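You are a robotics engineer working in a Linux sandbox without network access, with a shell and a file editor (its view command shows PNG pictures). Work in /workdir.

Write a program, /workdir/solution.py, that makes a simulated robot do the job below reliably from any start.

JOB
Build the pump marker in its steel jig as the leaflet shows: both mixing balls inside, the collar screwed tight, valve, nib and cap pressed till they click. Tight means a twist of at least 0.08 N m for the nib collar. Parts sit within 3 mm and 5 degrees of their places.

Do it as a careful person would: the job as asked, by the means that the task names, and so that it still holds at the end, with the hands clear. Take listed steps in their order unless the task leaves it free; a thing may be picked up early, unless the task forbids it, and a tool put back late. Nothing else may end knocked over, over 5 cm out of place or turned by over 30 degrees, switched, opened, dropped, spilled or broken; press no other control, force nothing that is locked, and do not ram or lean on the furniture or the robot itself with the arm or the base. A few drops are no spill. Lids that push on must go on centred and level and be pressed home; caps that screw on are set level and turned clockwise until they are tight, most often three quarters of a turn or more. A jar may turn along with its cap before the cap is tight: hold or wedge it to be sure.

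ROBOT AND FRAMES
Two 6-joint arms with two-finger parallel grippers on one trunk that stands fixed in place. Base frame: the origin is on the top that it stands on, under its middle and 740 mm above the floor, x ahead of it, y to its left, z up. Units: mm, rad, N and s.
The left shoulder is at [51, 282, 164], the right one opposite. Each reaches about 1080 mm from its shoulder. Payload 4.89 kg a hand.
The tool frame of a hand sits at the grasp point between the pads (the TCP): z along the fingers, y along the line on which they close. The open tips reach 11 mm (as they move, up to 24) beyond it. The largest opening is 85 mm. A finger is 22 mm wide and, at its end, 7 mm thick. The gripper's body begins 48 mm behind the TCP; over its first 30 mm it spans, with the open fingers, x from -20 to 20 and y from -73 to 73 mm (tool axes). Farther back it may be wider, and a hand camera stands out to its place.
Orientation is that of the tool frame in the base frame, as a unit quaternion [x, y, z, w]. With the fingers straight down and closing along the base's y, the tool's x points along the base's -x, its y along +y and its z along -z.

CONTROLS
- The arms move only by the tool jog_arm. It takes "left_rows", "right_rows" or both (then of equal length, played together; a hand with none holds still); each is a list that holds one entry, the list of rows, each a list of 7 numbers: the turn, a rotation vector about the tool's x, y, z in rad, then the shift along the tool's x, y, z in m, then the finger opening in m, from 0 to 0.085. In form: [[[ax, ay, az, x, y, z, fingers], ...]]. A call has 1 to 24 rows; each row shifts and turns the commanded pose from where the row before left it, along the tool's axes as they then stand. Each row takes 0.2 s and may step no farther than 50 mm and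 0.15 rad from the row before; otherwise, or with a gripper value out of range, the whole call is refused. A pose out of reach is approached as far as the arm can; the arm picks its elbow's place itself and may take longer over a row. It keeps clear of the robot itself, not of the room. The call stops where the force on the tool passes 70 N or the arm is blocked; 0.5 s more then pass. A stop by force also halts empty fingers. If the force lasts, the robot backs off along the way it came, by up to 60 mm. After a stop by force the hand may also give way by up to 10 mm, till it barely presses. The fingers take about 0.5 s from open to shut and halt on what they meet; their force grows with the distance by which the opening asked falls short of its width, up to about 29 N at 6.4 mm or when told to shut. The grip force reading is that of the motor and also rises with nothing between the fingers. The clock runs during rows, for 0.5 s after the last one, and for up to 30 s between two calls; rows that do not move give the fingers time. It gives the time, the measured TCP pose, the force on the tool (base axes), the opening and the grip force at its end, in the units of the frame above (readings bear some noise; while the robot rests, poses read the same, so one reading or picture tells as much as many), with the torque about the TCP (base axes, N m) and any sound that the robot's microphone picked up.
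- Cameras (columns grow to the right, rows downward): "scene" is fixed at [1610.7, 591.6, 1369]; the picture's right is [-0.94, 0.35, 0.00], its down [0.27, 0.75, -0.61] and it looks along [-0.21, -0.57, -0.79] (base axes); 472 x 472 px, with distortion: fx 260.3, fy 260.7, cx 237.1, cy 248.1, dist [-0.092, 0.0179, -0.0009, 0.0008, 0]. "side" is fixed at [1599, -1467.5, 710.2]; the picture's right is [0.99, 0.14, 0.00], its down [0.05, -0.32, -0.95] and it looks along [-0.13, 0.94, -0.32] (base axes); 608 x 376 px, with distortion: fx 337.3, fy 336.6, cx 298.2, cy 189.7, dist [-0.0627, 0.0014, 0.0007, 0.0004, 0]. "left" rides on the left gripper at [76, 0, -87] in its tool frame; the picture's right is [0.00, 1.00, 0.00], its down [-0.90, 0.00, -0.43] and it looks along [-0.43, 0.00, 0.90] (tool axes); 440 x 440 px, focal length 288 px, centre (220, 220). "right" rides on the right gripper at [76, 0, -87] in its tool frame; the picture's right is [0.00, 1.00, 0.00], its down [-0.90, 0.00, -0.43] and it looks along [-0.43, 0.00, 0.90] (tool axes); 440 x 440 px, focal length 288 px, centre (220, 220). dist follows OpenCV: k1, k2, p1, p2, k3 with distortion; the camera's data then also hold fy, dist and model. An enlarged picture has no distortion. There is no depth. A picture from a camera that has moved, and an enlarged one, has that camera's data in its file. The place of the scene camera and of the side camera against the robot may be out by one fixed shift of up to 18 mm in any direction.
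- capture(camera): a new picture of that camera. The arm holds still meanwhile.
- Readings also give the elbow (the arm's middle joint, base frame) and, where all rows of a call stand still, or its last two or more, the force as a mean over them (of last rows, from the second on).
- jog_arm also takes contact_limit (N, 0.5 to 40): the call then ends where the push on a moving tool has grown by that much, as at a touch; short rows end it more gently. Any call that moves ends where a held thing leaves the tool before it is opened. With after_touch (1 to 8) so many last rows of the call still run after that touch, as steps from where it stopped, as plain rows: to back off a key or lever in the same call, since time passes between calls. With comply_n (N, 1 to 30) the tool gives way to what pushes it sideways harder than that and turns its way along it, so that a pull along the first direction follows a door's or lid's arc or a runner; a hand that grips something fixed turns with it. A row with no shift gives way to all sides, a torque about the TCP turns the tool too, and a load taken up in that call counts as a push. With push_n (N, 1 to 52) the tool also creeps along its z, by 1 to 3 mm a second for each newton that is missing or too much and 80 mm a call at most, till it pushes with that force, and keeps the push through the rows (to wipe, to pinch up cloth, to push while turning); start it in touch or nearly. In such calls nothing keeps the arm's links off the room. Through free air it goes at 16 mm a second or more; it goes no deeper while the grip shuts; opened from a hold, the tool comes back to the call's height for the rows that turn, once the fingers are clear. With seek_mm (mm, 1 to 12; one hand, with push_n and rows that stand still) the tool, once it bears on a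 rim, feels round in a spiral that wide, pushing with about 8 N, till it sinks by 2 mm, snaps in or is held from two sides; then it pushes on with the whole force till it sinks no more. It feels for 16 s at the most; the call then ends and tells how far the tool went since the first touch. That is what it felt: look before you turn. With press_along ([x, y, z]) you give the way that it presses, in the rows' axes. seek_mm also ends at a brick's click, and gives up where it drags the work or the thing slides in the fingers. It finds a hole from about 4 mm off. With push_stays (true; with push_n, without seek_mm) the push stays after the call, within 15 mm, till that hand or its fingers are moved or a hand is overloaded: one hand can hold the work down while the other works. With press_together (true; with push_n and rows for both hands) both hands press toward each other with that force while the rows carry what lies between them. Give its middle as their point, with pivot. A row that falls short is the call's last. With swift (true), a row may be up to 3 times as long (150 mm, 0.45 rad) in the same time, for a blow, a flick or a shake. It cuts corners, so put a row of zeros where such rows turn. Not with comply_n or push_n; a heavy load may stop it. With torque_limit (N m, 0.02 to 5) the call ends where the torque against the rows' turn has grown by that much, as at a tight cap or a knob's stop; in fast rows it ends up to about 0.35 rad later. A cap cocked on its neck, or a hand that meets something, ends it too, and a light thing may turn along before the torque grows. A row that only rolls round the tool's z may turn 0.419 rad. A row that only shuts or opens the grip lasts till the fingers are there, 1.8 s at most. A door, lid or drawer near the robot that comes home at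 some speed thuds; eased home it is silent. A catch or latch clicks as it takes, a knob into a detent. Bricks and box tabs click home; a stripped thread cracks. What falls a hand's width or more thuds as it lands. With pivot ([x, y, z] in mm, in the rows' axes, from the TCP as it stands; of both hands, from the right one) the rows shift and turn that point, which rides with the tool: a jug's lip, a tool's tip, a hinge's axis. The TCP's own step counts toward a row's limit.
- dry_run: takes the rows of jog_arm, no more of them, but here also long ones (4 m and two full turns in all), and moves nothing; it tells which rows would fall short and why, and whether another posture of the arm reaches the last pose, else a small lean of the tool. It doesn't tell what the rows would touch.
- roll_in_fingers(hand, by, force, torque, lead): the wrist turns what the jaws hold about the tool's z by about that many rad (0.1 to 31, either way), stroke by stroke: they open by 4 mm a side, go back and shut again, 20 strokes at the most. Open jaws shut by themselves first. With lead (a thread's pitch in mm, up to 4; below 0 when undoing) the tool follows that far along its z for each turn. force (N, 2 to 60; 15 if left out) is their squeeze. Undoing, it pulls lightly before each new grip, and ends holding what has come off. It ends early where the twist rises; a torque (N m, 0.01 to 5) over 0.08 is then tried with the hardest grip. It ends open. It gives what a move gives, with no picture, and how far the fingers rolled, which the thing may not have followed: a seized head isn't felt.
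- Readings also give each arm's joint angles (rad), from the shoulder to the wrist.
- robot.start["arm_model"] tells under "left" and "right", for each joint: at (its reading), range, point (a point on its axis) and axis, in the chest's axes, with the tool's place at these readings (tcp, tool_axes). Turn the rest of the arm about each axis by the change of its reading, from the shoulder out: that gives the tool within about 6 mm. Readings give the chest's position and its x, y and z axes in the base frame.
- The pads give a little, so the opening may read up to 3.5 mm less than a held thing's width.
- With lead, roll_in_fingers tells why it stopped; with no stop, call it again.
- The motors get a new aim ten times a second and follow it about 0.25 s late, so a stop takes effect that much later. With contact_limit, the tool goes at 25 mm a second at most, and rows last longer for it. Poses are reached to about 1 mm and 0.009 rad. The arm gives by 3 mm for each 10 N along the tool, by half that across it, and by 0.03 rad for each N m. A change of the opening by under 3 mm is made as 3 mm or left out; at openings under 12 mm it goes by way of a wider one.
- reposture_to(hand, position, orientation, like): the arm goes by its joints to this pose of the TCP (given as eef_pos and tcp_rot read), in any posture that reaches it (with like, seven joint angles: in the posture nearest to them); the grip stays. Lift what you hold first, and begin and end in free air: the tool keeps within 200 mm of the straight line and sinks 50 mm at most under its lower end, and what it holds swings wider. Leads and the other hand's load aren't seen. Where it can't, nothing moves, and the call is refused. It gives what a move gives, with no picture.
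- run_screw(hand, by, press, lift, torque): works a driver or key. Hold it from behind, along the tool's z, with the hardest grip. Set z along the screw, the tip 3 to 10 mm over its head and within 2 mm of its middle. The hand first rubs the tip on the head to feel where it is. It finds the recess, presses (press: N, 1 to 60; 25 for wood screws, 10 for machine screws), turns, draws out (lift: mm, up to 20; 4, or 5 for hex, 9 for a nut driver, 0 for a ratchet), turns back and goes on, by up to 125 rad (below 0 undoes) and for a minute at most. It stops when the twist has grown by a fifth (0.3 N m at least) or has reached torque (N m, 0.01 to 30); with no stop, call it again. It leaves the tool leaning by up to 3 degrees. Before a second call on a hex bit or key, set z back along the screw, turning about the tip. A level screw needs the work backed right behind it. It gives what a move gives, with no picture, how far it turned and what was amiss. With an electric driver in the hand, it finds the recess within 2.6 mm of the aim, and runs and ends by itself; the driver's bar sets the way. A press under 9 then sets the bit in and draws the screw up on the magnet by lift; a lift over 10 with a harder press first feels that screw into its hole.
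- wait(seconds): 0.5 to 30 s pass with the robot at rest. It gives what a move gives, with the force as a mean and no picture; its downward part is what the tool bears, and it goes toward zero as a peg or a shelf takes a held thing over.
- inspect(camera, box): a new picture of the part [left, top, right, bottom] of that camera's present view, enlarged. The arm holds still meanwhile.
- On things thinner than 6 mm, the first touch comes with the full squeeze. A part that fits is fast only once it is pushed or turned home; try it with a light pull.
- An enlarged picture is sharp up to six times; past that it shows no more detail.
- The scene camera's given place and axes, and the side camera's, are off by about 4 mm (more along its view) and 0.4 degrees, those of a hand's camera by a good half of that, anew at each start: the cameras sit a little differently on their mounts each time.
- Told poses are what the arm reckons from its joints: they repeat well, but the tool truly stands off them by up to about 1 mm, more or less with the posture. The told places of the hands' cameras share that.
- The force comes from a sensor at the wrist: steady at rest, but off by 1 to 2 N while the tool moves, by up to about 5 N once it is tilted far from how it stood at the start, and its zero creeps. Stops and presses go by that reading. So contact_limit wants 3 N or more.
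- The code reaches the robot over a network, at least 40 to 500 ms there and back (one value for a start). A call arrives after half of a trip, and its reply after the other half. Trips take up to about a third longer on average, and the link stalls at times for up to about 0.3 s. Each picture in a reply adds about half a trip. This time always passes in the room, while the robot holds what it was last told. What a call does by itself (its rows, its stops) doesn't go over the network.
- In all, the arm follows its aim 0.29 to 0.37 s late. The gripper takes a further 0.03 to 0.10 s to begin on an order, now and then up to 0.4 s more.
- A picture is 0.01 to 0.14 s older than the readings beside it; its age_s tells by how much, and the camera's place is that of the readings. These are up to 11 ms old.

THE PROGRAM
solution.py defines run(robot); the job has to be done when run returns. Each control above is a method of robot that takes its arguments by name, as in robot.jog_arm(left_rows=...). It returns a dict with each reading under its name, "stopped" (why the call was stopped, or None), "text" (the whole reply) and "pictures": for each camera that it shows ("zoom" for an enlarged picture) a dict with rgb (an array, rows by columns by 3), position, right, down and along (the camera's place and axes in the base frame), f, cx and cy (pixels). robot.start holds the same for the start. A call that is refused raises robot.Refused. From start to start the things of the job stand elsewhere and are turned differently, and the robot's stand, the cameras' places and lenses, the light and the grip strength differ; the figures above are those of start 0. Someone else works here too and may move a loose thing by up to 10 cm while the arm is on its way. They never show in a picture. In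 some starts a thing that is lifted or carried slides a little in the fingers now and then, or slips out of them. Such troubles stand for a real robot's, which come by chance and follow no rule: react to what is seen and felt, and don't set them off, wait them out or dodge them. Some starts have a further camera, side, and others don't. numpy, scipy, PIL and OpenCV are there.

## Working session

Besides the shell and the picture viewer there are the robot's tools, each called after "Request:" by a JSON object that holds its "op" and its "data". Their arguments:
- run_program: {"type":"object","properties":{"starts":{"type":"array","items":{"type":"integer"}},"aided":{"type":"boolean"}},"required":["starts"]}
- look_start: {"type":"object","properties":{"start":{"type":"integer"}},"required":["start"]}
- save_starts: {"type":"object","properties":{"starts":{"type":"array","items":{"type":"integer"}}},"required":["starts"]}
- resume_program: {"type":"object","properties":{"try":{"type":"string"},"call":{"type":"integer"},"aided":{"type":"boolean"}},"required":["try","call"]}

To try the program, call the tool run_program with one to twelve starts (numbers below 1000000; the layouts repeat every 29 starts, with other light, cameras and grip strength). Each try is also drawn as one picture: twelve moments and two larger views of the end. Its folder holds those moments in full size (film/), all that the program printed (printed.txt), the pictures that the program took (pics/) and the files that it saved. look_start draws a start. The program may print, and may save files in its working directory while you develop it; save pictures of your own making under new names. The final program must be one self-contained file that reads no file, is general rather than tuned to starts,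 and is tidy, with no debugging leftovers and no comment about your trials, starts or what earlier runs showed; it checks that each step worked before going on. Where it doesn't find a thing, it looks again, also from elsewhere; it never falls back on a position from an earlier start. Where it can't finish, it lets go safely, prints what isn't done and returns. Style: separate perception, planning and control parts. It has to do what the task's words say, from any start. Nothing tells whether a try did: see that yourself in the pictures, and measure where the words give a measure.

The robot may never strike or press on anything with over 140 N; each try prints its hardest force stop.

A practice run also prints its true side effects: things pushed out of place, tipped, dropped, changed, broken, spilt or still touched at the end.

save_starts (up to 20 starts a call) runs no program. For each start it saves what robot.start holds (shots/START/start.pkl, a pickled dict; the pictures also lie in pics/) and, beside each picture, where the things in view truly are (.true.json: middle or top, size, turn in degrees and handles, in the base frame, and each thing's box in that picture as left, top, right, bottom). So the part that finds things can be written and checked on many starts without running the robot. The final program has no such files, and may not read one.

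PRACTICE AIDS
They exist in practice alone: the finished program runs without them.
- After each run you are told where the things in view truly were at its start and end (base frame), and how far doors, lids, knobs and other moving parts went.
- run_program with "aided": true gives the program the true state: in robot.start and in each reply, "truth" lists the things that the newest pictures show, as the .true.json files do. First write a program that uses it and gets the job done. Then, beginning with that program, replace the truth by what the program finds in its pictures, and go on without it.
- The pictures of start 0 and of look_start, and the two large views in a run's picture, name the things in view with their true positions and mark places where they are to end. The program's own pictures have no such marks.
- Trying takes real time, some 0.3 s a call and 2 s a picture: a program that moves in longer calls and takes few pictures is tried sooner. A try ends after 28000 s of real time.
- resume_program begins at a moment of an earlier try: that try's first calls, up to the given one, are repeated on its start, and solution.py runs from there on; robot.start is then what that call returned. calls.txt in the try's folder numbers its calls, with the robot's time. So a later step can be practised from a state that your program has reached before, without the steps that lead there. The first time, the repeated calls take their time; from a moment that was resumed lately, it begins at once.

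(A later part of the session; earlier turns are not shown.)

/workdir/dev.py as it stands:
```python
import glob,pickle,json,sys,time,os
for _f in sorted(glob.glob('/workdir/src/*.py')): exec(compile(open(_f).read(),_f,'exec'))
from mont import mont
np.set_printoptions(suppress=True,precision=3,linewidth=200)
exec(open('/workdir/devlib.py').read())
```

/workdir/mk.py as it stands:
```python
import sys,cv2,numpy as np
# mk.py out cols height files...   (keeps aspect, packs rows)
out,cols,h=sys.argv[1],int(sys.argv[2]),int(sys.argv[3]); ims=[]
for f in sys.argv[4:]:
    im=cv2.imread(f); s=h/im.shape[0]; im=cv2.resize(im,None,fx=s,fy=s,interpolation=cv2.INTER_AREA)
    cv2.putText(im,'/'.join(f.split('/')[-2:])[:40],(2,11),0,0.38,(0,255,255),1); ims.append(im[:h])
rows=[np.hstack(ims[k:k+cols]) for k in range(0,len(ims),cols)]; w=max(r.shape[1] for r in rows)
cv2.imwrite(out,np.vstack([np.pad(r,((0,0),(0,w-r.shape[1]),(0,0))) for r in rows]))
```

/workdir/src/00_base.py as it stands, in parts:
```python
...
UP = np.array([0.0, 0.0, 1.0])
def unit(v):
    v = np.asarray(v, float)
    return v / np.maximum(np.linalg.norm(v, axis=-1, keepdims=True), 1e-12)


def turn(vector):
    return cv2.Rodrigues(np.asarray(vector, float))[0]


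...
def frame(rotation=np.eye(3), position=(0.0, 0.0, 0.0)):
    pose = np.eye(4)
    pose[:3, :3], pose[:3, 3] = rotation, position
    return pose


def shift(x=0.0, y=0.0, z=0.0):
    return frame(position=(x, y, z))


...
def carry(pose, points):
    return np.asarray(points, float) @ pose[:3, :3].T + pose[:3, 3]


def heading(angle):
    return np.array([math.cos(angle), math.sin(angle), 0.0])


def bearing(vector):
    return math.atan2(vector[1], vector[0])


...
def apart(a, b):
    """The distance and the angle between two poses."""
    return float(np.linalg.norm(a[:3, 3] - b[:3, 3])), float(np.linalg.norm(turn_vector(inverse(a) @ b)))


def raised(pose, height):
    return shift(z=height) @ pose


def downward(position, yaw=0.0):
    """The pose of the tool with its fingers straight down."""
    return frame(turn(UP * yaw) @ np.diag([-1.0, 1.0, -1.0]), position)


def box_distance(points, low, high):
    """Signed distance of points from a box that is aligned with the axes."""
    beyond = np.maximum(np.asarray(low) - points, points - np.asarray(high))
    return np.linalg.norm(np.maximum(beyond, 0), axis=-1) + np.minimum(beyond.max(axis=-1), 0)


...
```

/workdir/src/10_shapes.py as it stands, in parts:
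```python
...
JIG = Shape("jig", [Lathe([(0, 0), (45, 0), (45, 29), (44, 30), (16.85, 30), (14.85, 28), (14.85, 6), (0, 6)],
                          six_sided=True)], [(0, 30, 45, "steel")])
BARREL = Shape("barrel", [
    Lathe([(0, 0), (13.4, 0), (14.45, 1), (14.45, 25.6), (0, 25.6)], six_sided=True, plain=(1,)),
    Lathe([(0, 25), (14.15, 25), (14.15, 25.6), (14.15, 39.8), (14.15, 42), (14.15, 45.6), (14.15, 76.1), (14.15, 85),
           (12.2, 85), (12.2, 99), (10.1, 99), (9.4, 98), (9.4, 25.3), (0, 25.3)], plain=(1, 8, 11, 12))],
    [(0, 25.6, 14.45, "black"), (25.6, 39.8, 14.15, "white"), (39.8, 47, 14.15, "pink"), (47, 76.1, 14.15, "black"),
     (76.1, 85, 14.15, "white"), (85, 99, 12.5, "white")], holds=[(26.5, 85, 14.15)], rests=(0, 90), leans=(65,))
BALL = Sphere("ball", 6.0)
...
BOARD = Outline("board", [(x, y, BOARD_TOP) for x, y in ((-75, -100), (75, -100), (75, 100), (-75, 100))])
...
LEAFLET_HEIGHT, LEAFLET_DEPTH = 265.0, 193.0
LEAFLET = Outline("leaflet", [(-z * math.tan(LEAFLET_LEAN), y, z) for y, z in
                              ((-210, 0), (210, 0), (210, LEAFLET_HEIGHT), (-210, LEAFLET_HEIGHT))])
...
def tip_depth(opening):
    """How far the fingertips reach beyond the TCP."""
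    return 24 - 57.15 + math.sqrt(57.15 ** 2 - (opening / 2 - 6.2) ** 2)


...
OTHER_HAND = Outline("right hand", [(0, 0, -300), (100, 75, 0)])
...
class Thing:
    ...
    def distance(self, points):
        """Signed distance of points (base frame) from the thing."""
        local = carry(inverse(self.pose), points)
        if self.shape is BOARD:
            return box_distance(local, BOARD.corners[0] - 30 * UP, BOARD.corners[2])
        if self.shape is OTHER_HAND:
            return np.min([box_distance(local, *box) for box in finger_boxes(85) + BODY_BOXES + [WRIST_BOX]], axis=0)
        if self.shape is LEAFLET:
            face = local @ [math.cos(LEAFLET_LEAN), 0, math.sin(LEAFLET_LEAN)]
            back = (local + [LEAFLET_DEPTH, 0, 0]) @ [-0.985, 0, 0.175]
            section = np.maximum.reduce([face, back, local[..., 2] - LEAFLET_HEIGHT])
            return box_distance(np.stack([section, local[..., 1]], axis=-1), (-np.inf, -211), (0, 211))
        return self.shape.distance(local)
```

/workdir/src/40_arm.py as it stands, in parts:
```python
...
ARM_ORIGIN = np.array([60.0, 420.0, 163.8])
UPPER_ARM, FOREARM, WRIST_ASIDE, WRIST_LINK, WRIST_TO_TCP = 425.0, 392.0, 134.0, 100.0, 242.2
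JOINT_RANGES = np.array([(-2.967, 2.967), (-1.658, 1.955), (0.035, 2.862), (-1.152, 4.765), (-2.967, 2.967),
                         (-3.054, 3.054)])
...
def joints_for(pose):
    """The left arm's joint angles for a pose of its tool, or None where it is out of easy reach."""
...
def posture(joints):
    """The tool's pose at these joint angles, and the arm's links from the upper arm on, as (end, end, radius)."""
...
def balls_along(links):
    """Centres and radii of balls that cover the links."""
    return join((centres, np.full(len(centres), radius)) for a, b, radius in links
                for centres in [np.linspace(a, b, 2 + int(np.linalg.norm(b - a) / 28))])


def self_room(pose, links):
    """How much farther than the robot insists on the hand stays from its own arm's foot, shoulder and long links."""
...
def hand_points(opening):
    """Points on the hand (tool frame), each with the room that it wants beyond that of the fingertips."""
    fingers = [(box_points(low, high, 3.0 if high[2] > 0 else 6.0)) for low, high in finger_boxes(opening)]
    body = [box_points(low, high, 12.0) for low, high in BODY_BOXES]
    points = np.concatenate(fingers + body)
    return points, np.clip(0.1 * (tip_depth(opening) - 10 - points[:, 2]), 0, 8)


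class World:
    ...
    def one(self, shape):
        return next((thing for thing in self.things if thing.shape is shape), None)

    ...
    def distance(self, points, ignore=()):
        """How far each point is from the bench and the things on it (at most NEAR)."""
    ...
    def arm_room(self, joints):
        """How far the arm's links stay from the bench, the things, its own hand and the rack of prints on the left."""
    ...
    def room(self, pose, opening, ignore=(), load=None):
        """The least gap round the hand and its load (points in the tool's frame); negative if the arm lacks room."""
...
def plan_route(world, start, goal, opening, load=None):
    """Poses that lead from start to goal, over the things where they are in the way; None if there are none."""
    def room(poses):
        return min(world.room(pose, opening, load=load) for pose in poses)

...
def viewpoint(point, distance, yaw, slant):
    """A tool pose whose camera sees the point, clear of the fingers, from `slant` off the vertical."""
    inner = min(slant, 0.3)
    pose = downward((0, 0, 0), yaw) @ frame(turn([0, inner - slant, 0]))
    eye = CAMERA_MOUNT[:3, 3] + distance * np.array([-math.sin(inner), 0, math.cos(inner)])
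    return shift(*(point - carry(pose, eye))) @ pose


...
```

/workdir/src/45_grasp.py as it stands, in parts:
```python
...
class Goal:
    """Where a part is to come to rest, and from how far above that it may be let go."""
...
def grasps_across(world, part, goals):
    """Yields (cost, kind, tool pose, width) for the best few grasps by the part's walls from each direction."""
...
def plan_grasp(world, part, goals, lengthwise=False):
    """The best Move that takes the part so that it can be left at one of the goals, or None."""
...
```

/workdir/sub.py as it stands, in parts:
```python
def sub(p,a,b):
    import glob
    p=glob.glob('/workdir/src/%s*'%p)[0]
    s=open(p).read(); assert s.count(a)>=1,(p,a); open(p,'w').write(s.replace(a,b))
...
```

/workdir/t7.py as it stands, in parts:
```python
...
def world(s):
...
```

```bash
cd /workdir; cat > t14.py <<'E'
exec(open('t7.py').read().split("if __name__")[0])
W=world(144); jig=W.one(JIG); W.things=[t for t in W.things if t.shape in (JIG,BOARD,LEAFLET,OTHER_HAND)]
print(W.one(LEAFLET).pose)
def jf(pose,flip):
    x, z = pose[:3, 0], pose[:3, 2]
    wrist = pose[:3, 3] - WRIST_TO_TCP * z - ARM_ORIGIN
    span = math.hypot(wrist[0], wrist[1])
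    if span < 1.05 * WRIST_ASIDE: return None
    swing = bearing(wrist) + math.asin(WRIST_ASIDE / span)
    out, side = heading(swing), heading(swing + math.pi / 2)
    link = flip*unit(np.cross(z, side))
    ahead, above = (wrist - WRIST_LINK * link) @ out, (wrist - WRIST_LINK * link)[2]
    cosine = (ahead ** 2 + above ** 2 - UPPER_ARM ** 2 - FOREARM ** 2) / (2 * UPPER_ARM * FOREARM)
    if abs(cosine)>0.999: return None
    elbow = math.acos(cosine)
    shoulder = math.atan2(ahead, above) - math.atan2(FOREARM * math.sin(elbow), UPPER_ARM + FOREARM * cosine)
    j4=shoulder + elbow + math.atan2(link[2], link @ out)
    j4=(j4+1.3)%(2*math.pi)-1.3
    return np.array([-swing, shoulder, elbow, j4, flip*(math.pi / 2 + math.asin(z @ side)), math.atan2(np.cross(link, x) @ z, -link @ x)])
pts,wanted=hand_points(20)
R=[]
for az in range(-30,150,5):
  for tilt in range(10,85,5):
    for cam in (0,1):
      for roll in (-15,-8,0,8,15):
        z=-(math.cos(math.radians(tilt))*UP+math.sin(math.radians(tilt))*heading(math.radians(az)))
        y=unit(np.cross(UP,z)); rot=np.column_stack([np.cross(y,z),y,z])
        if (rot[2,0]<0)!=cam: rot=rot@turn(UP*math.pi)
        rot=rot@turn(UP*math.radians(roll))
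        pose=frame(rot,(191,232,6))@shift(x=(7 if rot[2,0]>0 else -7)*min(1,tilt/30),z=2.5-tip_depth(12))
        g=None
        for flip in (1,-1):
            j=jf(pose,flip)
            if j is None: continue
            lim=min((j-JOINT_RANGES[:,0]).min(),(JOINT_RANGES[:,1]-j).min())
            if lim<0: continue
            p2,links=posture(j); assert apart(p2,pose)[0]<1e-3,(apart(p2,pose),flip)
            if g is None: g=(W.distance(carry(pose,pts))-wanted).min()
            if g<0: continue
            sr=self_room(pose,links); c,r=balls_along(links); ar=(np.min([c[:,2]]+[t.distance(c) for t in W.things],axis=0)-r).min()
            R.append((min(sr,ar,lim*100),az,tilt,cam,roll,flip,round(g,1),round(sr),round(ar),round(lim,2),j.round(2).tolist()))
for flip in (1,-1):
  for r in sorted([r for r in R if r[5]==flip],reverse=True)[:25]: print(r)
E
time python3 t14.py | sed 's/np.float64//g'
```

```text
[[  1.      0.011   0.    293.217]
 [ -0.011   1.      0.     -1.625]
 [  0.      0.      1.      0.   ]
 [  0.      0.      0.      1.   ]]
((3.3803353330971504), 50, 60, 0, 0, 1, (1.3), 3, 39, (0.2), [-0.45, 0.07, 2.66, 1.72, 1.21, 0.22])
((0.8735714652927129), 50, 55, 0, 0, 1, (0.3), 1, 38, (0.18), [-0.43, -0.03, 2.68, 1.74, 1.21, 0.27])
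((-6.192337099461525), 55, 50, 0, 0, 1, (0.8), -6, 40, (0.12), [-0.47, -0.18, 2.75, 1.75, 1.2, 0.33])
((-7.236880992150802), 55, 60, 0, 0, 1, (1.3), -7, 44, (0.16), [-0.53, 0.03, 2.7, 1.73, 1.2, 0.23])
((-7.659523855876074), 55, 55, 0, 0, 1, (1.4), -8, 42, (0.14), [-0.5, -0.07, 2.73, 1.74, 1.2, 0.28])
((-11.708831582269312), 60, 50, 0, 0, 1, (1.4), -12, 40, (0.08), [-0.55, -0.25, 2.79, 1.73, 1.19, 0.34])
((-14.461500300865794), 60, 55, 0, 0, 1, (1.4), -14, 44, (0.09), [-0.58, -0.13, 2.77, 1.73, 1.19, 0.28])
((-16.454495945073504), 60, 60, 0, 0, 1, (1.3), -16, 50, (0.11), [-0.61, -0.01, 2.75, 1.73, 1.2, 0.23])
((-17.0595011208043), 60, 45, 1, 0, 1, (0.6), -17, 38, (0.06), [-0.5, -0.36, 2.8, 1.73, 1.2, -2.74])
((-17.0595011208043), 60, 45, 0, 0, 1, (0.6), -17, 38, (0.06), [-0.5, -0.36, 2.8, 1.73, 1.2, 0.4])
((-24.20079343408218), 65, 50, 0, 0, 1, (1.4), -24, 39, (0.04), [-0.63, -0.33, 2.82, 1.69, 1.19, 0.34])
((-24.509729069016537), 65, 55, 0, 0, 1, (1.4), -25, 44, (0.05), [-0.67, -0.2, 2.81, 1.71, 1.2, 0.28])
((-25.792508836763417), 65, 60, 0, 0, 1, (1.3), -26, 54, (0.07), [-0.7, -0.06, 2.8, 1.73, 1.2, 0.23])
((-28.149227294598653), 65, 45, 1, 0, 1, (1.3), -28, 37, (0.03), [-0.58, -0.45, 2.83, 1.67, 1.19, -2.73])
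((-28.14922729459866), 65, 45, 0, 0, 1, (1.3), -28, 37, (0.03), [-0.58, -0.45, 2.83, 1.67, 1.19, 0.41])
((-28.52750789322637), 60, 40, 1, -8, 1, (0.1), -29, 38, (0.05), [-0.45, -0.46, 2.81, 1.75, 1.2, -2.52])
((-31.1269498035323), 65, 40, 1, 8, 1, (0.1), -31, 37, (0.02), [-0.53, -0.57, 2.84, 1.67, 1.2, -2.79])
((-32.79823053876685), 65, 40, 1, 0, 1, (0.5), -33, 37, (0.02), [-0.52, -0.56, 2.84, 1.67, 1.19, -2.65])
((-36.2471329608486), 70, 55, 0, 0, 1, (1.4), -36, 42, (0.01), [-0.77, -0.29, 2.86, 1.66, 1.21, 0.27])
((-38.16818020709554), 70, 60, 0, 0, 1, (1.3), -38, 55, (0.02), [-0.81, -0.13, 2.84, 1.71, 1.21, 0.22])
((-38.74904707645891), 65, 30, 1, -8, 1, (0.2), -39, 37, (0.02), [-0.35, -0.7, 2.85, 1.76, 1.21, -2.29])
((-39.55760045630368), 65, 40, 1, -8, 1, (0.1), -40, 37, (0.02), [-0.52, -0.56, 2.84, 1.68, 1.19, -2.5])
((-40.92173713814701), 65, 35, 1, -8, 1, (0.4), -41, 37, (0.02), [-0.44, -0.64, 2.84, 1.71, 1.2, -2.41])
((-10.253942707951992), 50, 60, 0, 0, -1, (1.3), -10, -1, (0.13), [-0.45, 0.83, 2.36, -0.96, -1.21, -2.92])
((-10.955374409075063), 50, 55, 0, 0, -1, (0.3), -11, 24, (0.18), [-0.43, 0.75, 2.38, -0.92, -1.21, -2.87])
((-16.506542586777613), 55, 50, 0, 0, -1, (0.8), -17, 40, (0.24), [-0.47, 0.66, 2.45, -0.85, -1.2, -2.81])
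((-17.0595011208043), 60, 45, 1, 0, -1, (0.6), -17, 42, (0.36), [-0.5, 0.56, 2.51, -0.78, -1.2, 0.4])
((-17.0595011208043), 60, 45, 0, 0, -1, (0.6), -17, 42, (0.32), [-0.5, 0.56, 2.51, -0.78, -1.2, -2.74])
((-18.23948464946409), 55, 55, 0, 0, -1, (1.4), -18, 24, (0.19), [-0.5, 0.75, 2.43, -0.88, -1.2, -2.87])
((-18.427949069944532), 55, 60, 0, 0, -1, (1.3), -18, -1, (0.14), [-0.53, 0.83, 2.41, -0.91, -1.2, -2.91])
((-21.807038823384715), 60, 50, 0, 0, -1, (1.4), -22, 45, (0.25), [-0.55, 0.66, 2.49, -0.8, -1.19, -2.8])
((-25.02995512045039), 60, 55, 0, 0, -1, (1.4), -25, 25, (0.19), [-0.58, 0.75, 2.47, -0.82, -1.19, -2.86])
((-26.039683154791), 65, 50, 0, 0, -1, (1.4), -26, 50, (0.25), [-0.63, 0.66, 2.54, -0.75, -1.19, -2.8])
((-26.47314629066772), 60, 60, 0, 0, -1, (1.3), -26, -1, (0.14), [-0.61, 0.84, 2.45, -0.85, -1.2, -2.91])
((-28.52750789322637), 60, 40, 1, -8, -1, (0.1), -29, 39, (0.35), [-0.45, 0.47, 2.51, -0.77, -1.2, 0.62])
((-29.1268519641011), 65, 45, 1, 0, -1, (1.3), -29, 48, (0.31), [-0.58, 0.56, 2.55, -0.74, -1.19, 0.41])
((-29.126851964101114), 65, 45, 0, 0, -1, (1.3), -29, 48, (0.31), [-0.58, 0.56, 2.55, -0.74, -1.19, -2.73])
((-30.62827123908425), 65, 55, 0, 0, -1, (1.4), -31, 24, (0.19), [-0.67, 0.76, 2.52, -0.76, -1.2, -2.86])
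((-31.555524512210212), 65, 40, 1, 8, -1, (0.1), -32, 44, (0.3), [-0.53, 0.46, 2.56, -0.72, -1.2, 0.35])
((-32.79823053876685), 65, 40, 1, 0, -1, (0.5), -33, 43, (0.3), [-0.52, 0.46, 2.56, -0.73, -1.19, 0.49])
((-33.87665529014414), 65, 60, 0, 0, -1, (1.3), -34, -1, (0.14), [-0.7, 0.86, 2.5, -0.79, -1.2, -2.92])
((-36.76074813401177), 70, 55, 0, 0, -1, (1.4), -37, 24, (0.18), [-0.77, 0.78, 2.58, -0.7, -1.21, -2.87])
((-38.74904707645891), 65, 30, 1, -8, -1, (0.2), -39, 37, (0.32), [-0.35, 0.28, 2.54, -0.71, -1.21, 0.85])
((-39.55760045630368), 65, 40, 1, -8, -1, (0.1), -40, 43, (0.31), [-0.52, 0.46, 2.56, -0.73, -1.19, 0.64])
((-39.78472381348646), 70, 60, 0, 0, -1, (1.3), -40, -2, (0.13), [-0.81, 0.88, 2.56, -0.71, -1.21, -2.92])
((-40.92173713814701), 65, 35, 1, -8, -1, (0.4), -41, 39, (0.31), [-0.44, 0.37, 2.55, -0.72, -1.2, 0.74])
((-41.72903737404569), 70, 50, 0, 0, -1, (1.4), -42, 50, (0.24), [-0.73, 0.67, 2.6, -0.69, -1.2, -2.81])
((-42.60795847527401), 80, 25, 1, -8, -1, (0.5), -43, 37, (0.24), [-0.39, 0.13, 2.62, -0.64, -1.2, 1.1])
real	0m5.306s
user	0m5.393s
sys	0m0.078s
```

```bash
cd /workdir; cat > t15.py <<'E'
exec(open('t7.py').read().split("if __name__")[0])
W=world(144); L=W.one(LEAFLET)
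pts,wanted=hand_points(20)
for tilt in (45,60,75):
  for az in (30,35,40,45,50):
        z=-(math.cos(math.radians(tilt))*UP+math.sin(math.radians(tilt))*heading(math.radians(az)))
        y=unit(np.cross(UP,z)); rot=np.column_stack([np.cross(y,z),y,z])
        if rot[2,0]<0: rot=rot@turn(UP*math.pi)
        pose=frame(rot,(191,232,6))@shift(x=7,z=2.5-tip_depth(12))
        d=L.distance(carry(pose,pts)); k=np.argmin(d-wanted); j=joints_for(pose)
        print(tilt,az,'leaflet',round(d[k],1),pts[k].round(),round(wanted[k],1),'bench',(carry(pose,pts)[:,2]-wanted).min().round(1),None if j is None else round(W.arm_room(j)))
E
python3 t15.py; grep -n "leaflet\|LEAFLET" src/22_search.py
```

```text
45 30 leaflet -17.8 [ 18. -53. -21.] 3.5 bench 1.5 27
45 35 leaflet -14.3 [ 18. -53. -21.] 3.5 bench 1.5 20
45 40 leaflet -10.6 [ 18. -53. -21.] 3.5 bench 1.5 13
45 45 leaflet -6.7 [ 18. -53. -21.] 3.5 bench 1.5 7
45 50 leaflet -2.5 [ 18. -53. -21.] 3.5 bench 1.5 1
60 30 leaflet -11.7 [ 18. -53. -21.] 3.5 bench 1.3 29
60 35 leaflet -7.4 [ 18. -53. -21.] 3.5 bench 1.3 18
60 40 leaflet -2.9 [ 18. -53. -21.] 3.5 bench 1.3 23
60 45 leaflet 1.9 [ 18. -53. -21.] 3.5 bench 1.3 15
60 50 leaflet 2.1 [ 11. -17.  24.] 0.0 bench 1.3 3
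75 30 leaflet -6.5 [ 18. -53. -21.] 3.5 bench -22.0 14
75 35 leaflet -1.4 [ 18. -53. -21.] 3.5 bench -22.0 3
75 40 leaflet 3.8 [ 18. -53. -21.] 3.5 bench -22.0 -7
75 45 leaflet 4.6 [ 11. -17.  24.] 0.0 bench -22.0 0
75 50 leaflet 5.3 [ 11. -17.  24.] 0.0 bench -22.0 11
69:        if thing.shape is LEAFLET:
70:            self.on_bench &= ~self.hull(self.view.project(carry(thing.pose, LEAFLET.corners)))
288:    def leaflet(self):
289:        half = LEAFLET.corners[1, 1]
291:        return self.outline(LEAFLET, *self.find(self.layer("ground", 0), boxes, np.radians(np.arange(-45, 45, 1.5))))
```

```bash
cd /workdir; ls runs/038_start28/film runs/038_start28/pics | head -100; cat src/22_search.py | sed -n 1,140p
```

```text
runs/038_start28/film:
00_0s.png
01_20s.png
02_47s.png
03_69s.png
04_92s.png
05_111s.png
06_143s.png
07_178s.png
08_218s.png
09_263s.png
10_323s.png
11_366s.png

runs/038_start28/pics:
000_left.json
000_left.png
000_right.json
000_right.png
000_scene.json
000_scene.png
000_side.json
000_side.png
005_zoom.json
005_zoom.png
006_zoom.json
006_zoom.png
008_zoom.json
008_zoom.png
009_zoom.json
009_zoom.png
012_zoom.json
012_zoom.png
013_zoom.json
013_zoom.png
015_zoom.json
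015_zoom.png
016_zoom.json
016_zoom.png
020_left.json
020_left.png
023_zoom.json
023_zoom.png
025_zoom.json
025_zoom.png
028_zoom.json
028_zoom.png
030_zoom.json
030_zoom.png
033_zoom.json
033_zoom.png
035_zoom.json
035_zoom.png
042_zoom.json
042_zoom.png
046_zoom.json
046_zoom.png
048_zoom.json
048_zoom.png
052_zoom.json
052_zoom.png
055_zoom.json
055_zoom.png
057_zoom.json
057_zoom.png
061_zoom.json
061_zoom.png
064_zoom.json
064_zoom.png
065_zoom.json
065_zoom.png
067_zoom.json
067_zoom.png
068_zoom.json
068_zoom.png
075_zoom.json
075_zoom.png
080_zoom.json
080_zoom.png
081_zoom.json
081_zoom.png
083_zoom.json
083_zoom.png
084_zoom.json
084_zoom.png
087_zoom.json
087_zoom.png
088_zoom.json
088_zoom.png
090_zoom.json
090_zoom.png
091_zoom.json
091_zoom.png
095_left.json
095_left.png
099_zoom.json
099_zoom.png
102_zoom.json
102_zoom.png
104_zoom.json


def ramp(values, none, full):
    return np.clip((values - none) / (full - none), 0, 1).astype(np.float32)


def tones(rgb):
    """Each pixel's warmth (red over blue), greenness and lightness, as logarithms that a colour cast only shifts."""
    red, green, blue = np.moveaxis(np.log(cv2.GaussianBlur(rgb.astype(np.float32), (0, 0), 0.6) + 8), -1, 0)
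    return red - blue, green - (red + blue) / 2, blue


def bench_tone(views):
    """The bench's warmth and greenness: the commonest in these pictures, leaning to the greener."""
    warm, green, _ = (np.ravel(tone) for tone in tones(np.vstack([view.reduced(4).rgb for view in views])))
    counts, warms, greens = np.histogram2d(warm, green, (np.arange(-0.6, 0.45, 0.02), np.arange(-0.1, 0.3, 0.005)))
    counts = ndimage.gaussian_filter(counts, 2) * np.exp(15 * greens[:-1])
    i, j = np.unravel_index(counts.argmax(), counts.shape)
    return warms[i] + 0.01, greens[j] + 0.0025


def glints(view, cell):
    """How much lighter each pixel is than all that lies round it at a ball's radius; `cell` is a pixel's size."""
    light = cv2.GaussianBlur(np.log(view.rgb[..., 2].astype(np.float32) + 8), (0, 0), 1.0 / cell)
    size = int(BALL.radius / cell)
    ring = np.abs(np.hypot(*np.mgrid[-size:size + 1, -size:size + 1]) - 0.85 * BALL.radius / cell) < 0.55
    return light - cv2.dilate(light, ring.astype(np.uint8))


class Paints:
    """How much each cell of a picture looks like each paint, from 0 to 1."""

    CELL = 1.5
    MARGIN = 90

    def __init__(self, view, bench):
        self.sharp = view
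        self.view = view.reduced(self.CELL * view.f / view.eye[2])
        warm, green, light = tones(self.view.rgb)
        warm, green = warm - bench[0], green - bench[1]
        plain = (np.abs(warm) < 0.12) & (np.abs(green) < 0.03)
        if plain.mean() > 0.1:
            warm, green = warm - np.median(warm[plain]), green - np.median(green[plain])
        pink, blue = ramp(green, -0.3, -0.55), ramp(warm, -0.28, -0.5)
        wood = ramp(warm, 0.27, 0.42) * ramp(green, -0.16, -0.08)
        grey = ramp(green, -0.02, -0.055) * (1 - np.maximum.reduce([pink, blue, wood]))
        top = (1 - np.maximum.reduce([pink, blue, wood, grey])) * ramp(green, 0.12, 0.06)
        ground = top + wood
        light = light - cv2.GaussianBlur(light * ground, (0, 0), 14) / (cv2.GaussianBlur(ground, (0, 0), 14) + 1e-6)
        dark = np.maximum(grey, ramp(light, -0.6, -1.0))
        self.maps = {"pink": pink, "blue": blue, "wood": wood, "ground": ground, "steel": grey,
                     "black": dark * ramp(light, 0.1, -0.3), "white": grey * ramp(light, -0.3, 0.3)}
        self.maps["glint"] = glints(self.view, self.CELL)
        self.in_sight = ~self.view.behind_hands(self.view.on_level(self.cells(), 0).reshape(-1, 3)).reshape(top.shape)
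        wide = cv2.morphologyEx(((top > 0.6) & self.in_sight).astype(np.uint8), cv2.MORPH_OPEN, np.ones((9, 9)))
        self.on_bench = self.hull(np.argwhere(wide)[:, ::-1]) & self.in_sight

    def cells(self):
        return np.stack(np.meshgrid(*map(np.arange, self.view.size)), axis=-1)

    def hull(self, pixels):
        mask = np.zeros(self.view.size[::-1], np.uint8)
        if len(pixels):
            cv2.fillConvexPoly(mask, cv2.convexHull(np.round(np.clip(pixels, -4000, 4000)).astype(np.int32)), 1)
        return mask > 0

    def explain(self, thing):
        """Takes a known thing out of the picture, so that nothing else is found in its place."""
        if thing.shape is LEAFLET:
            self.on_bench &= ~self.hull(self.view.project(carry(thing.pose, LEAFLET.corners)))
        elif isinstance(thing.shape, Shape):
            mask = np.any([self.hull(band) for band, _ in band_outlines(self.view, thing)], axis=0)
            mask = ndimage.binary_dilation(mask)
            for paint, values in self.maps.items():
                values[mask] = paint == "ground"

    def spots(self, shape, count):
        """The likeliest cells to belong to this shape: (likelihood, pixel)."""
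        values = np.max([self.maps[paint] for *_, paint in shape.bands], axis=0) * self.on_bench
        size = 0.5 * shape.radius / self.CELL
        blob = cv2.GaussianBlur(values, (0, 0), size) - 0.5 * cv2.GaussianBlur(values, (0, 0), 2.5 * size)
        peaks = (blob == ndimage.maximum_filter(blob, 1 + int(2 * shape.reach / self.CELL))) & (blob > 0.1)
        return sorted(((blob[row, column], np.array([column, row], float)) for row, column in np.argwhere(peaks)),
                      key=lambda spot: -spot[0])[:count]

    def match(self, thing, slack):
        """How well the thing's paints, with ground round them, fit within `slack` mm: (score, shift in cells)."""
        bands = band_outlines(self.view, thing)
        every = np.concatenate([band for band, _ in bands])
        corner = np.floor(every.min(axis=0)).astype(int) - 5
        labels = np.zeros((np.ceil(every.max(axis=0)).astype(int) + 6 - corner)[::-1], np.uint8)
        names = sorted({paint for _, paint in bands})
        for band, paint in bands:
            cv2.fillConvexPoly(labels, cv2.convexHull(np.round(8 * (band - corner)).astype(np.int32)),
                               1 + names.index(paint), cv2.LINE_8, 3)
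        inside = labels > 0
        around = cv2.dilate(labels, np.ones((7, 7))) > cv2.dilate(labels, np.ones((3, 3)))
        layers = [(name, 0.7 * (labels == 1 + i) / inside.sum()) for i, name in enumerate(names)]
        reach = int(slack / self.CELL)
        size = np.array(labels.shape[::-1]) + 2 * reach
        cut = np.array([[1, 0, reach - corner[0]], [0, 1, reach - corner[1]]], float)
        scores = sum(cv2.matchTemplate(cv2.warpAffine(self.maps[name], cut, tuple(map(int, size)), flags=cv2.INTER_NEAREST),
                                       weights.astype(np.float32), cv2.TM_CCORR)
                     for name, weights in layers + [("ground", 0.3 * around / around.sum())])
        _, best, _, place = cv2.minMaxLoc(scores)
        return best, np.array(place) - reach


def band_outlines(view, thing):
    """The pixels that span each band of a thing, with its paint, from the farthest band to the nearest."""
    bands = [(view.project(carry(thing.pose, points)), paint) for points, paint in thing.shape.band_corners]
    return bands if thing.axis @ (view.eye - thing.position) > 0 else bands[::-1]


def ground_level(board, points):
    """The height of the bench or the board under these points."""
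    if board is None:
        return np.zeros(len(points))
    return BOARD_TOP * (np.abs(carry(inverse(board.pose), points)[:, :2]) < BOARD.corners[2, :2]).all(axis=1)


def resting(shape, rotation, view, pixel, board):
    """A thing that is turned this way, lies on the ground and has its middle at this pixel."""
    skin = shape.coarse_skin @ rotation.T
    position = view.on_level(pixel, shape.radius)
    for _ in range(2):
        position = view.on_level(pixel, (ground_level(board, skin + position) - skin[:, 2]).max())
    return Thing(shape, frame(rotation, position))


def grounded(thing, board):
    """The thing's pose, set right on the ground if it is nearly there."""
    skin = carry(thing.pose, thing.shape.skin(1.5)[0])
    lift = (ground_level(board, skin) - skin[:, 2]).max()
    return raised(thing.pose, lift) if abs(lift) < 2.5 else thing.pose


def rest_rotations(shape, tilt):
    """The ways to turn a shape that rests at this tilt."""
    count = 24 if math.sin(tilt) > 0.1 else 4 if shape.six_sided else 1
```

```bash
cd /workdir; python3 mk.py v/a.png 3 330 runs/038_start28/k015_close_ball.jpg; python3 - <<'E'
import cv2,numpy as np
a=cv2.imread('/workdir/runs/038_start28/k015_close_ball.jpg')
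b=[cv2.imread('/workdir/runs/038_start28/film/%s.png'%n) for n in ('10_323s','11_366s')]
print(a.shape,[x.shape for x in b])
b=np.hstack([cv2.resize(x,(660,int(x.shape[0]*660/x.shape[1]))) for x in b])
cv2.imwrite('/workdir/v/a.png',np.vstack([a,b]))
E
```

```text
(440, 1320, 3) [(400, 640, 3), (400, 640, 3)]
```

View /workdir/v/a.png

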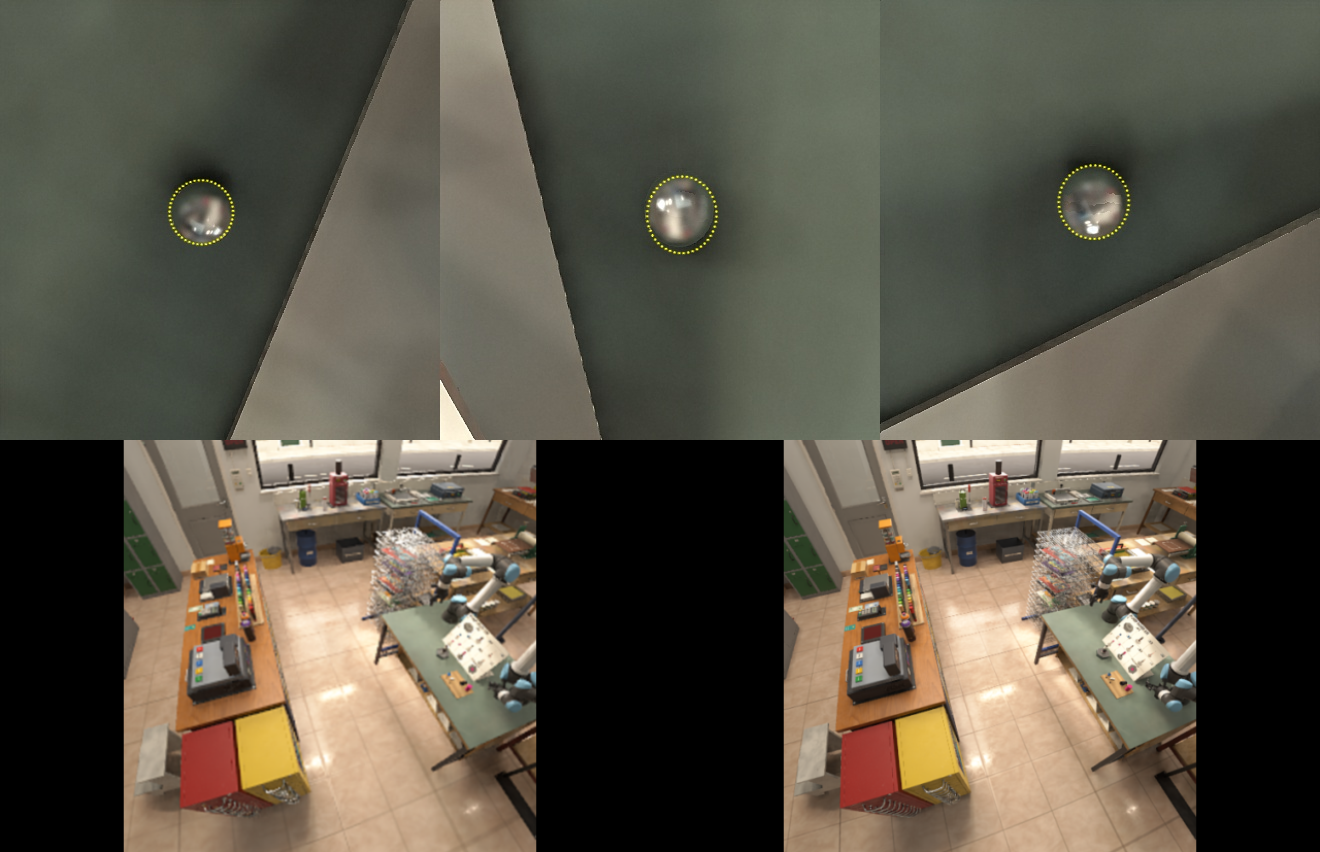

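```bash
cd /workdir; cat sub.py; python3 - <<'E'
from sub import *
sub('10',"""            section = np.maximum.reduce([face, back, local[..., 2] - LEAFLET_HEIGHT])
            return box_distance(np.stack([section, local[..., 1]], axis=-1), (-np.inf, -211), (0, 211))""",
"""            tent = np.maximum.reduce([face, back, local[..., 2] - LEAFLET_HEIGHT])
            walls = np.maximum(tent, np.minimum(-tent - 8, local[..., 2] - 2))
            return box_distance(np.stack([walls, local[..., 1]], axis=-1), (-np.inf, -211), (0, 211))""")
E
python3 t15.py; cat > t16.py <<'E'
exec(open('t7.py').read().split("if __name__")[0])
W=world(144); jig=W.one(JIG); W.things=[t for t in W.things if t.shape in (JIG,BOARD,LEAFLET,OTHER_HAND)]+[Thing(BARREL,jig.pose@shift(z=40.5))]
goal=Goal(jig.pose@shift(z=92),6); L=W.one(LEAFLET); P=L.pose
for d in [(0,0,0),(4,0,0),(-4,0,0),(0,3,0),(0,-3,0),(4,3,0)]:
    L.pose=shift(*d)@P; b=Thing(BALL,shift(191,232,6)); t=time.time()
    m=plan_grasp(W,b,[goal]); print(d,None if m is None else (m.pose[:3,2].round(2),m.pose[:3,0].round(2),m.opening,round(W.room(m.pose,m.opening),1),round(W.arm_room(joints_for(m.pose)))),round(time.time()-t,1))
E
python3 t16.py
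```

```text
def sub(p,a,b):
    import glob
    p=glob.glob('/workdir/src/%s*'%p)[0]
    s=open(p).read(); assert s.count(a)>=1,(p,a); open(p,'w').write(s.replace(a,b))
def rep(p,a,b,new):
    import glob
    p=glob.glob('/workdir/src/%s*'%p)[0]
    s=open(p).read(); i=s.index(a); j=s.index(b,i) if b else len(s); open(p,'w').write(s[:i]+new+s[j:])
45 30 leaflet -3.8 [ 10. -62. -48.] 6.2 bench 1.5 27
45 35 leaflet -3.4 [ 20. -62. -48.] 6.2 bench 1.5 20
45 40 leaflet -1.1 [ 20. -62. -48.] 6.2 bench 1.5 13
45 45 leaflet 0.8 [ 20. -62. -48.] 6.2 bench 1.5 7
45 50 leaflet 6.0 [ 20. -62. -48.] 6.2 bench 1.5 1
60 30 leaflet -0.8 [ 18. -53. -43.] 5.6 bench 1.3 29
60 35 leaflet 3.3 [ 10. -62. -48.] 6.2 bench 1.3 18
60 40 leaflet 7.2 [ 20. -62. -48.] 6.2 bench 1.3 23
60 45 leaflet 9.4 [ 18. -53. -32.] 4.6 bench 1.3 15
60 50 leaflet 12.5 [ 18. -53. -27.] 4.0 bench 1.3 3
75 30 leaflet -0.7 [-20. -73. -48.] 6.2 bench -22.0 14
75 35 leaflet 3.4 [-20. -73. -48.] 6.2 bench -22.0 3
75 40 leaflet 11.5 [-10. -73. -48.] 6.2 bench -22.0 -7
75 45 leaflet 8.4 [ -8. -17.  24.] 0.0 bench -22.0 0
75 50 leaflet 9.4 [ -8. -17.  24.] 0.0 bench -22.0 11
(0, 0, 0) None 1.6
(4, 0, 0) None 1.6
(-4, 0, 0) None 1.5
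(0, 3, 0) None 1.5
(0, -3, 0) None 1.6
(4, 3, 0) None 1.6
```

```bash
cd /workdir; cat > t17.py <<'E'
exec(open('t7.py').read().split("if __name__")[0])
W=world(144); jig=W.one(JIG); W.things=[t for t in W.things if t.shape in (JIG,BOARD,LEAFLET,OTHER_HAND)]+[Thing(BARREL,jig.pose@shift(z=40.5))]
goal=Goal(jig.pose@shift(z=92),6); b=Thing(BALL,shift(191,232,6))
O=sorted(grasps_across(W,b,[goal]),key=lambda o:o[0])
for c,k,p,w in O:
    if W.room(p,w,[b])<-3: continue
    print(round(c,1),np.degrees(k[0]).round(),round(math.degrees(bearing(-p[:3,2]))),k[1],p[:3,3].round(1),round(W.room(p,w,[b]),1),[round(W.room(p@shift(z=-x),19),1) for x in (0,8,20,40,65,90)],[round(W.room(raised(p,x),12,[b]),1) for x in (10,30,60)])
E
python3 t17.py
```

```text
2.4 60.0 45 False [200.7 241.7  24. ] 2.5 [2.5, 5.6, 10.1, -0.0, -18.4, -37.1] [5.3, 0.2, -18.0]
2.6 60.0 45 False [200.7 241.7  23. ] 1.5 [1.5, 5.5, 10.1, -0.0, -18.4, -37.1] [5.6, 0.3, -17.3]
2.8 60.0 45 False [201.5 242.5  23. ] 1.5 [1.5, 5.5, 10.8, -0.9, -19.2, -38.0] [5.8, 0.9, -16.8]
```

```bash
cd /workdir; cat >> t17.py <<'E'
p=[o[2] for o in O if W.room(o[2],12,[b])>2][0]
for name,q,op in [('back25',p@shift(z=-25),19),('up10',raised(p,10),12),('up20',raised(p,20),12),('back15',p@shift(z=-15),19),('at',p,19),('fwd',shift(60,0,20)@p@shift(z=-15),19)]:
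    for g in (downward((520,120,330)),downward((384,-82,170),-0.7),viewpoint(b.position,240,2.6,0.65)):
        r=plan_route(W,q,g,op); r2=plan_route(W,g,q,op)
        print(name,round(W.room(q,op),1),round(W.room(g,op),1),None if r is None else [round(W.room(x,op)) for x in r],r2 is not None)
for v in [(1,0,0),(1,0,.4),(1,.3,.3),(1,.3,.6),(1,.6,.3)]:
    print(v,[round(W.room(shift(*(unit(v)*d))@p@shift(z=-15),19),1) for d in (0,10,20,40,60,80,100)],[round(W.room(shift(*(unit(v)*d))@raised(p,8),12),1) for d in (0,10,20,40,60,80,100)])
E
python3 t17.py
```

```text
2.4 60.0 45 False [200.7 241.7  24. ] 2.5 [2.5, 5.6, 10.1, -0.0, -18.4, -37.1] [5.3, 0.2, -18.0]
2.6 60.0 45 False [200.7 241.7  23. ] 1.5 [1.5, 5.5, 10.1, -0.0, -18.4, -37.1] [5.6, 0.3, -17.3]
2.8 60.0 45 False [201.5 242.5  23. ] 1.5 [1.5, 5.5, 10.8, -0.9, -19.2, -38.0] [5.8, 0.9, -16.8]
back25 13.2 32.0 None False
back25 13.2 32.0 None False
back25 13.2 -inf None False
up10 5.3 32.0 [5, 10, 22, 32, 32, 32, 32, 32, 32, 32, 32, 32, 32, 32, 32] True
up10 5.3 32.0 [5, 10, 22, 32, 32, 32, 32, 32, 32, 32, 32, 32, 32, 32, 32, 32, 32, 32, 32, 32, 32, 32, 32, 32] True
up10 5.3 -inf None False
up20 3.1 32.0 [3, 13, 25, 32, 32, 32, 32, 32, 32, 32, 32, 32, 32, 32, 32] True
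up20 3.1 32.0 [3, 13, 25, 32, 32, 32, 32, 32, 32, 32, 32, 32, 32, 32, 32, 32, 32, 32, 32, 32, 32, 32, 32, 32] True
up20 3.1 -inf None False
back15 7.1 32.0 None False
back15 7.1 32.0 None False
back15 7.1 -inf None False
at 2.5 32.0 None False
at 2.5 32.0 None False
at 2.5 -inf None False
fwd -18.2 32.0 [-18, -2, 32, 32, 32, 32, 32, 32, 32, 32, 32, 32, 32, 32] True
fwd -18.2 32.0 [-18, 11, 18, 25, 29, 28, 32, 32, 32, 32, 26, 32, 32] True
fwd -18.2 -inf None False
(1, 0, 0) [7.1, 7.1, 10.0, -16.4, -18.2, -10.7, -7.6] [6.0, 1.0, 0.4, -6.2, -10.6, -6.6, -3.7]
(1, 0, 0.4) [7.1, 7.1, 11.5, -14.4, -17.8, -12.3, -9.3] [6.0, 0.5, 0.4, -3.8, -10.2, -10.6, -3.2]
(1, 0.3, 0.3) [7.1, 9.9, 15.3, -17.7, -30.1, -28.7, -28.0] [6.0, 3.3, 5.9, -6.9, -22.4, -26.9, -22.6]
(1, 0.3, 0.6) [7.1, 9.6, 15.1, -14.2, -28.3, -30.4, -27.0] [6.0, 2.9, 5.3, -3.5, -19.3, -26.0, -23.4]
(1, 0.6, 0.3) [7.1, 12.1, 15.0, -17.3, -35.1, -44.3, -43.1] [6.0, 5.7, 10.3, -6.4, -24.1, -40.7, -41.3]
```

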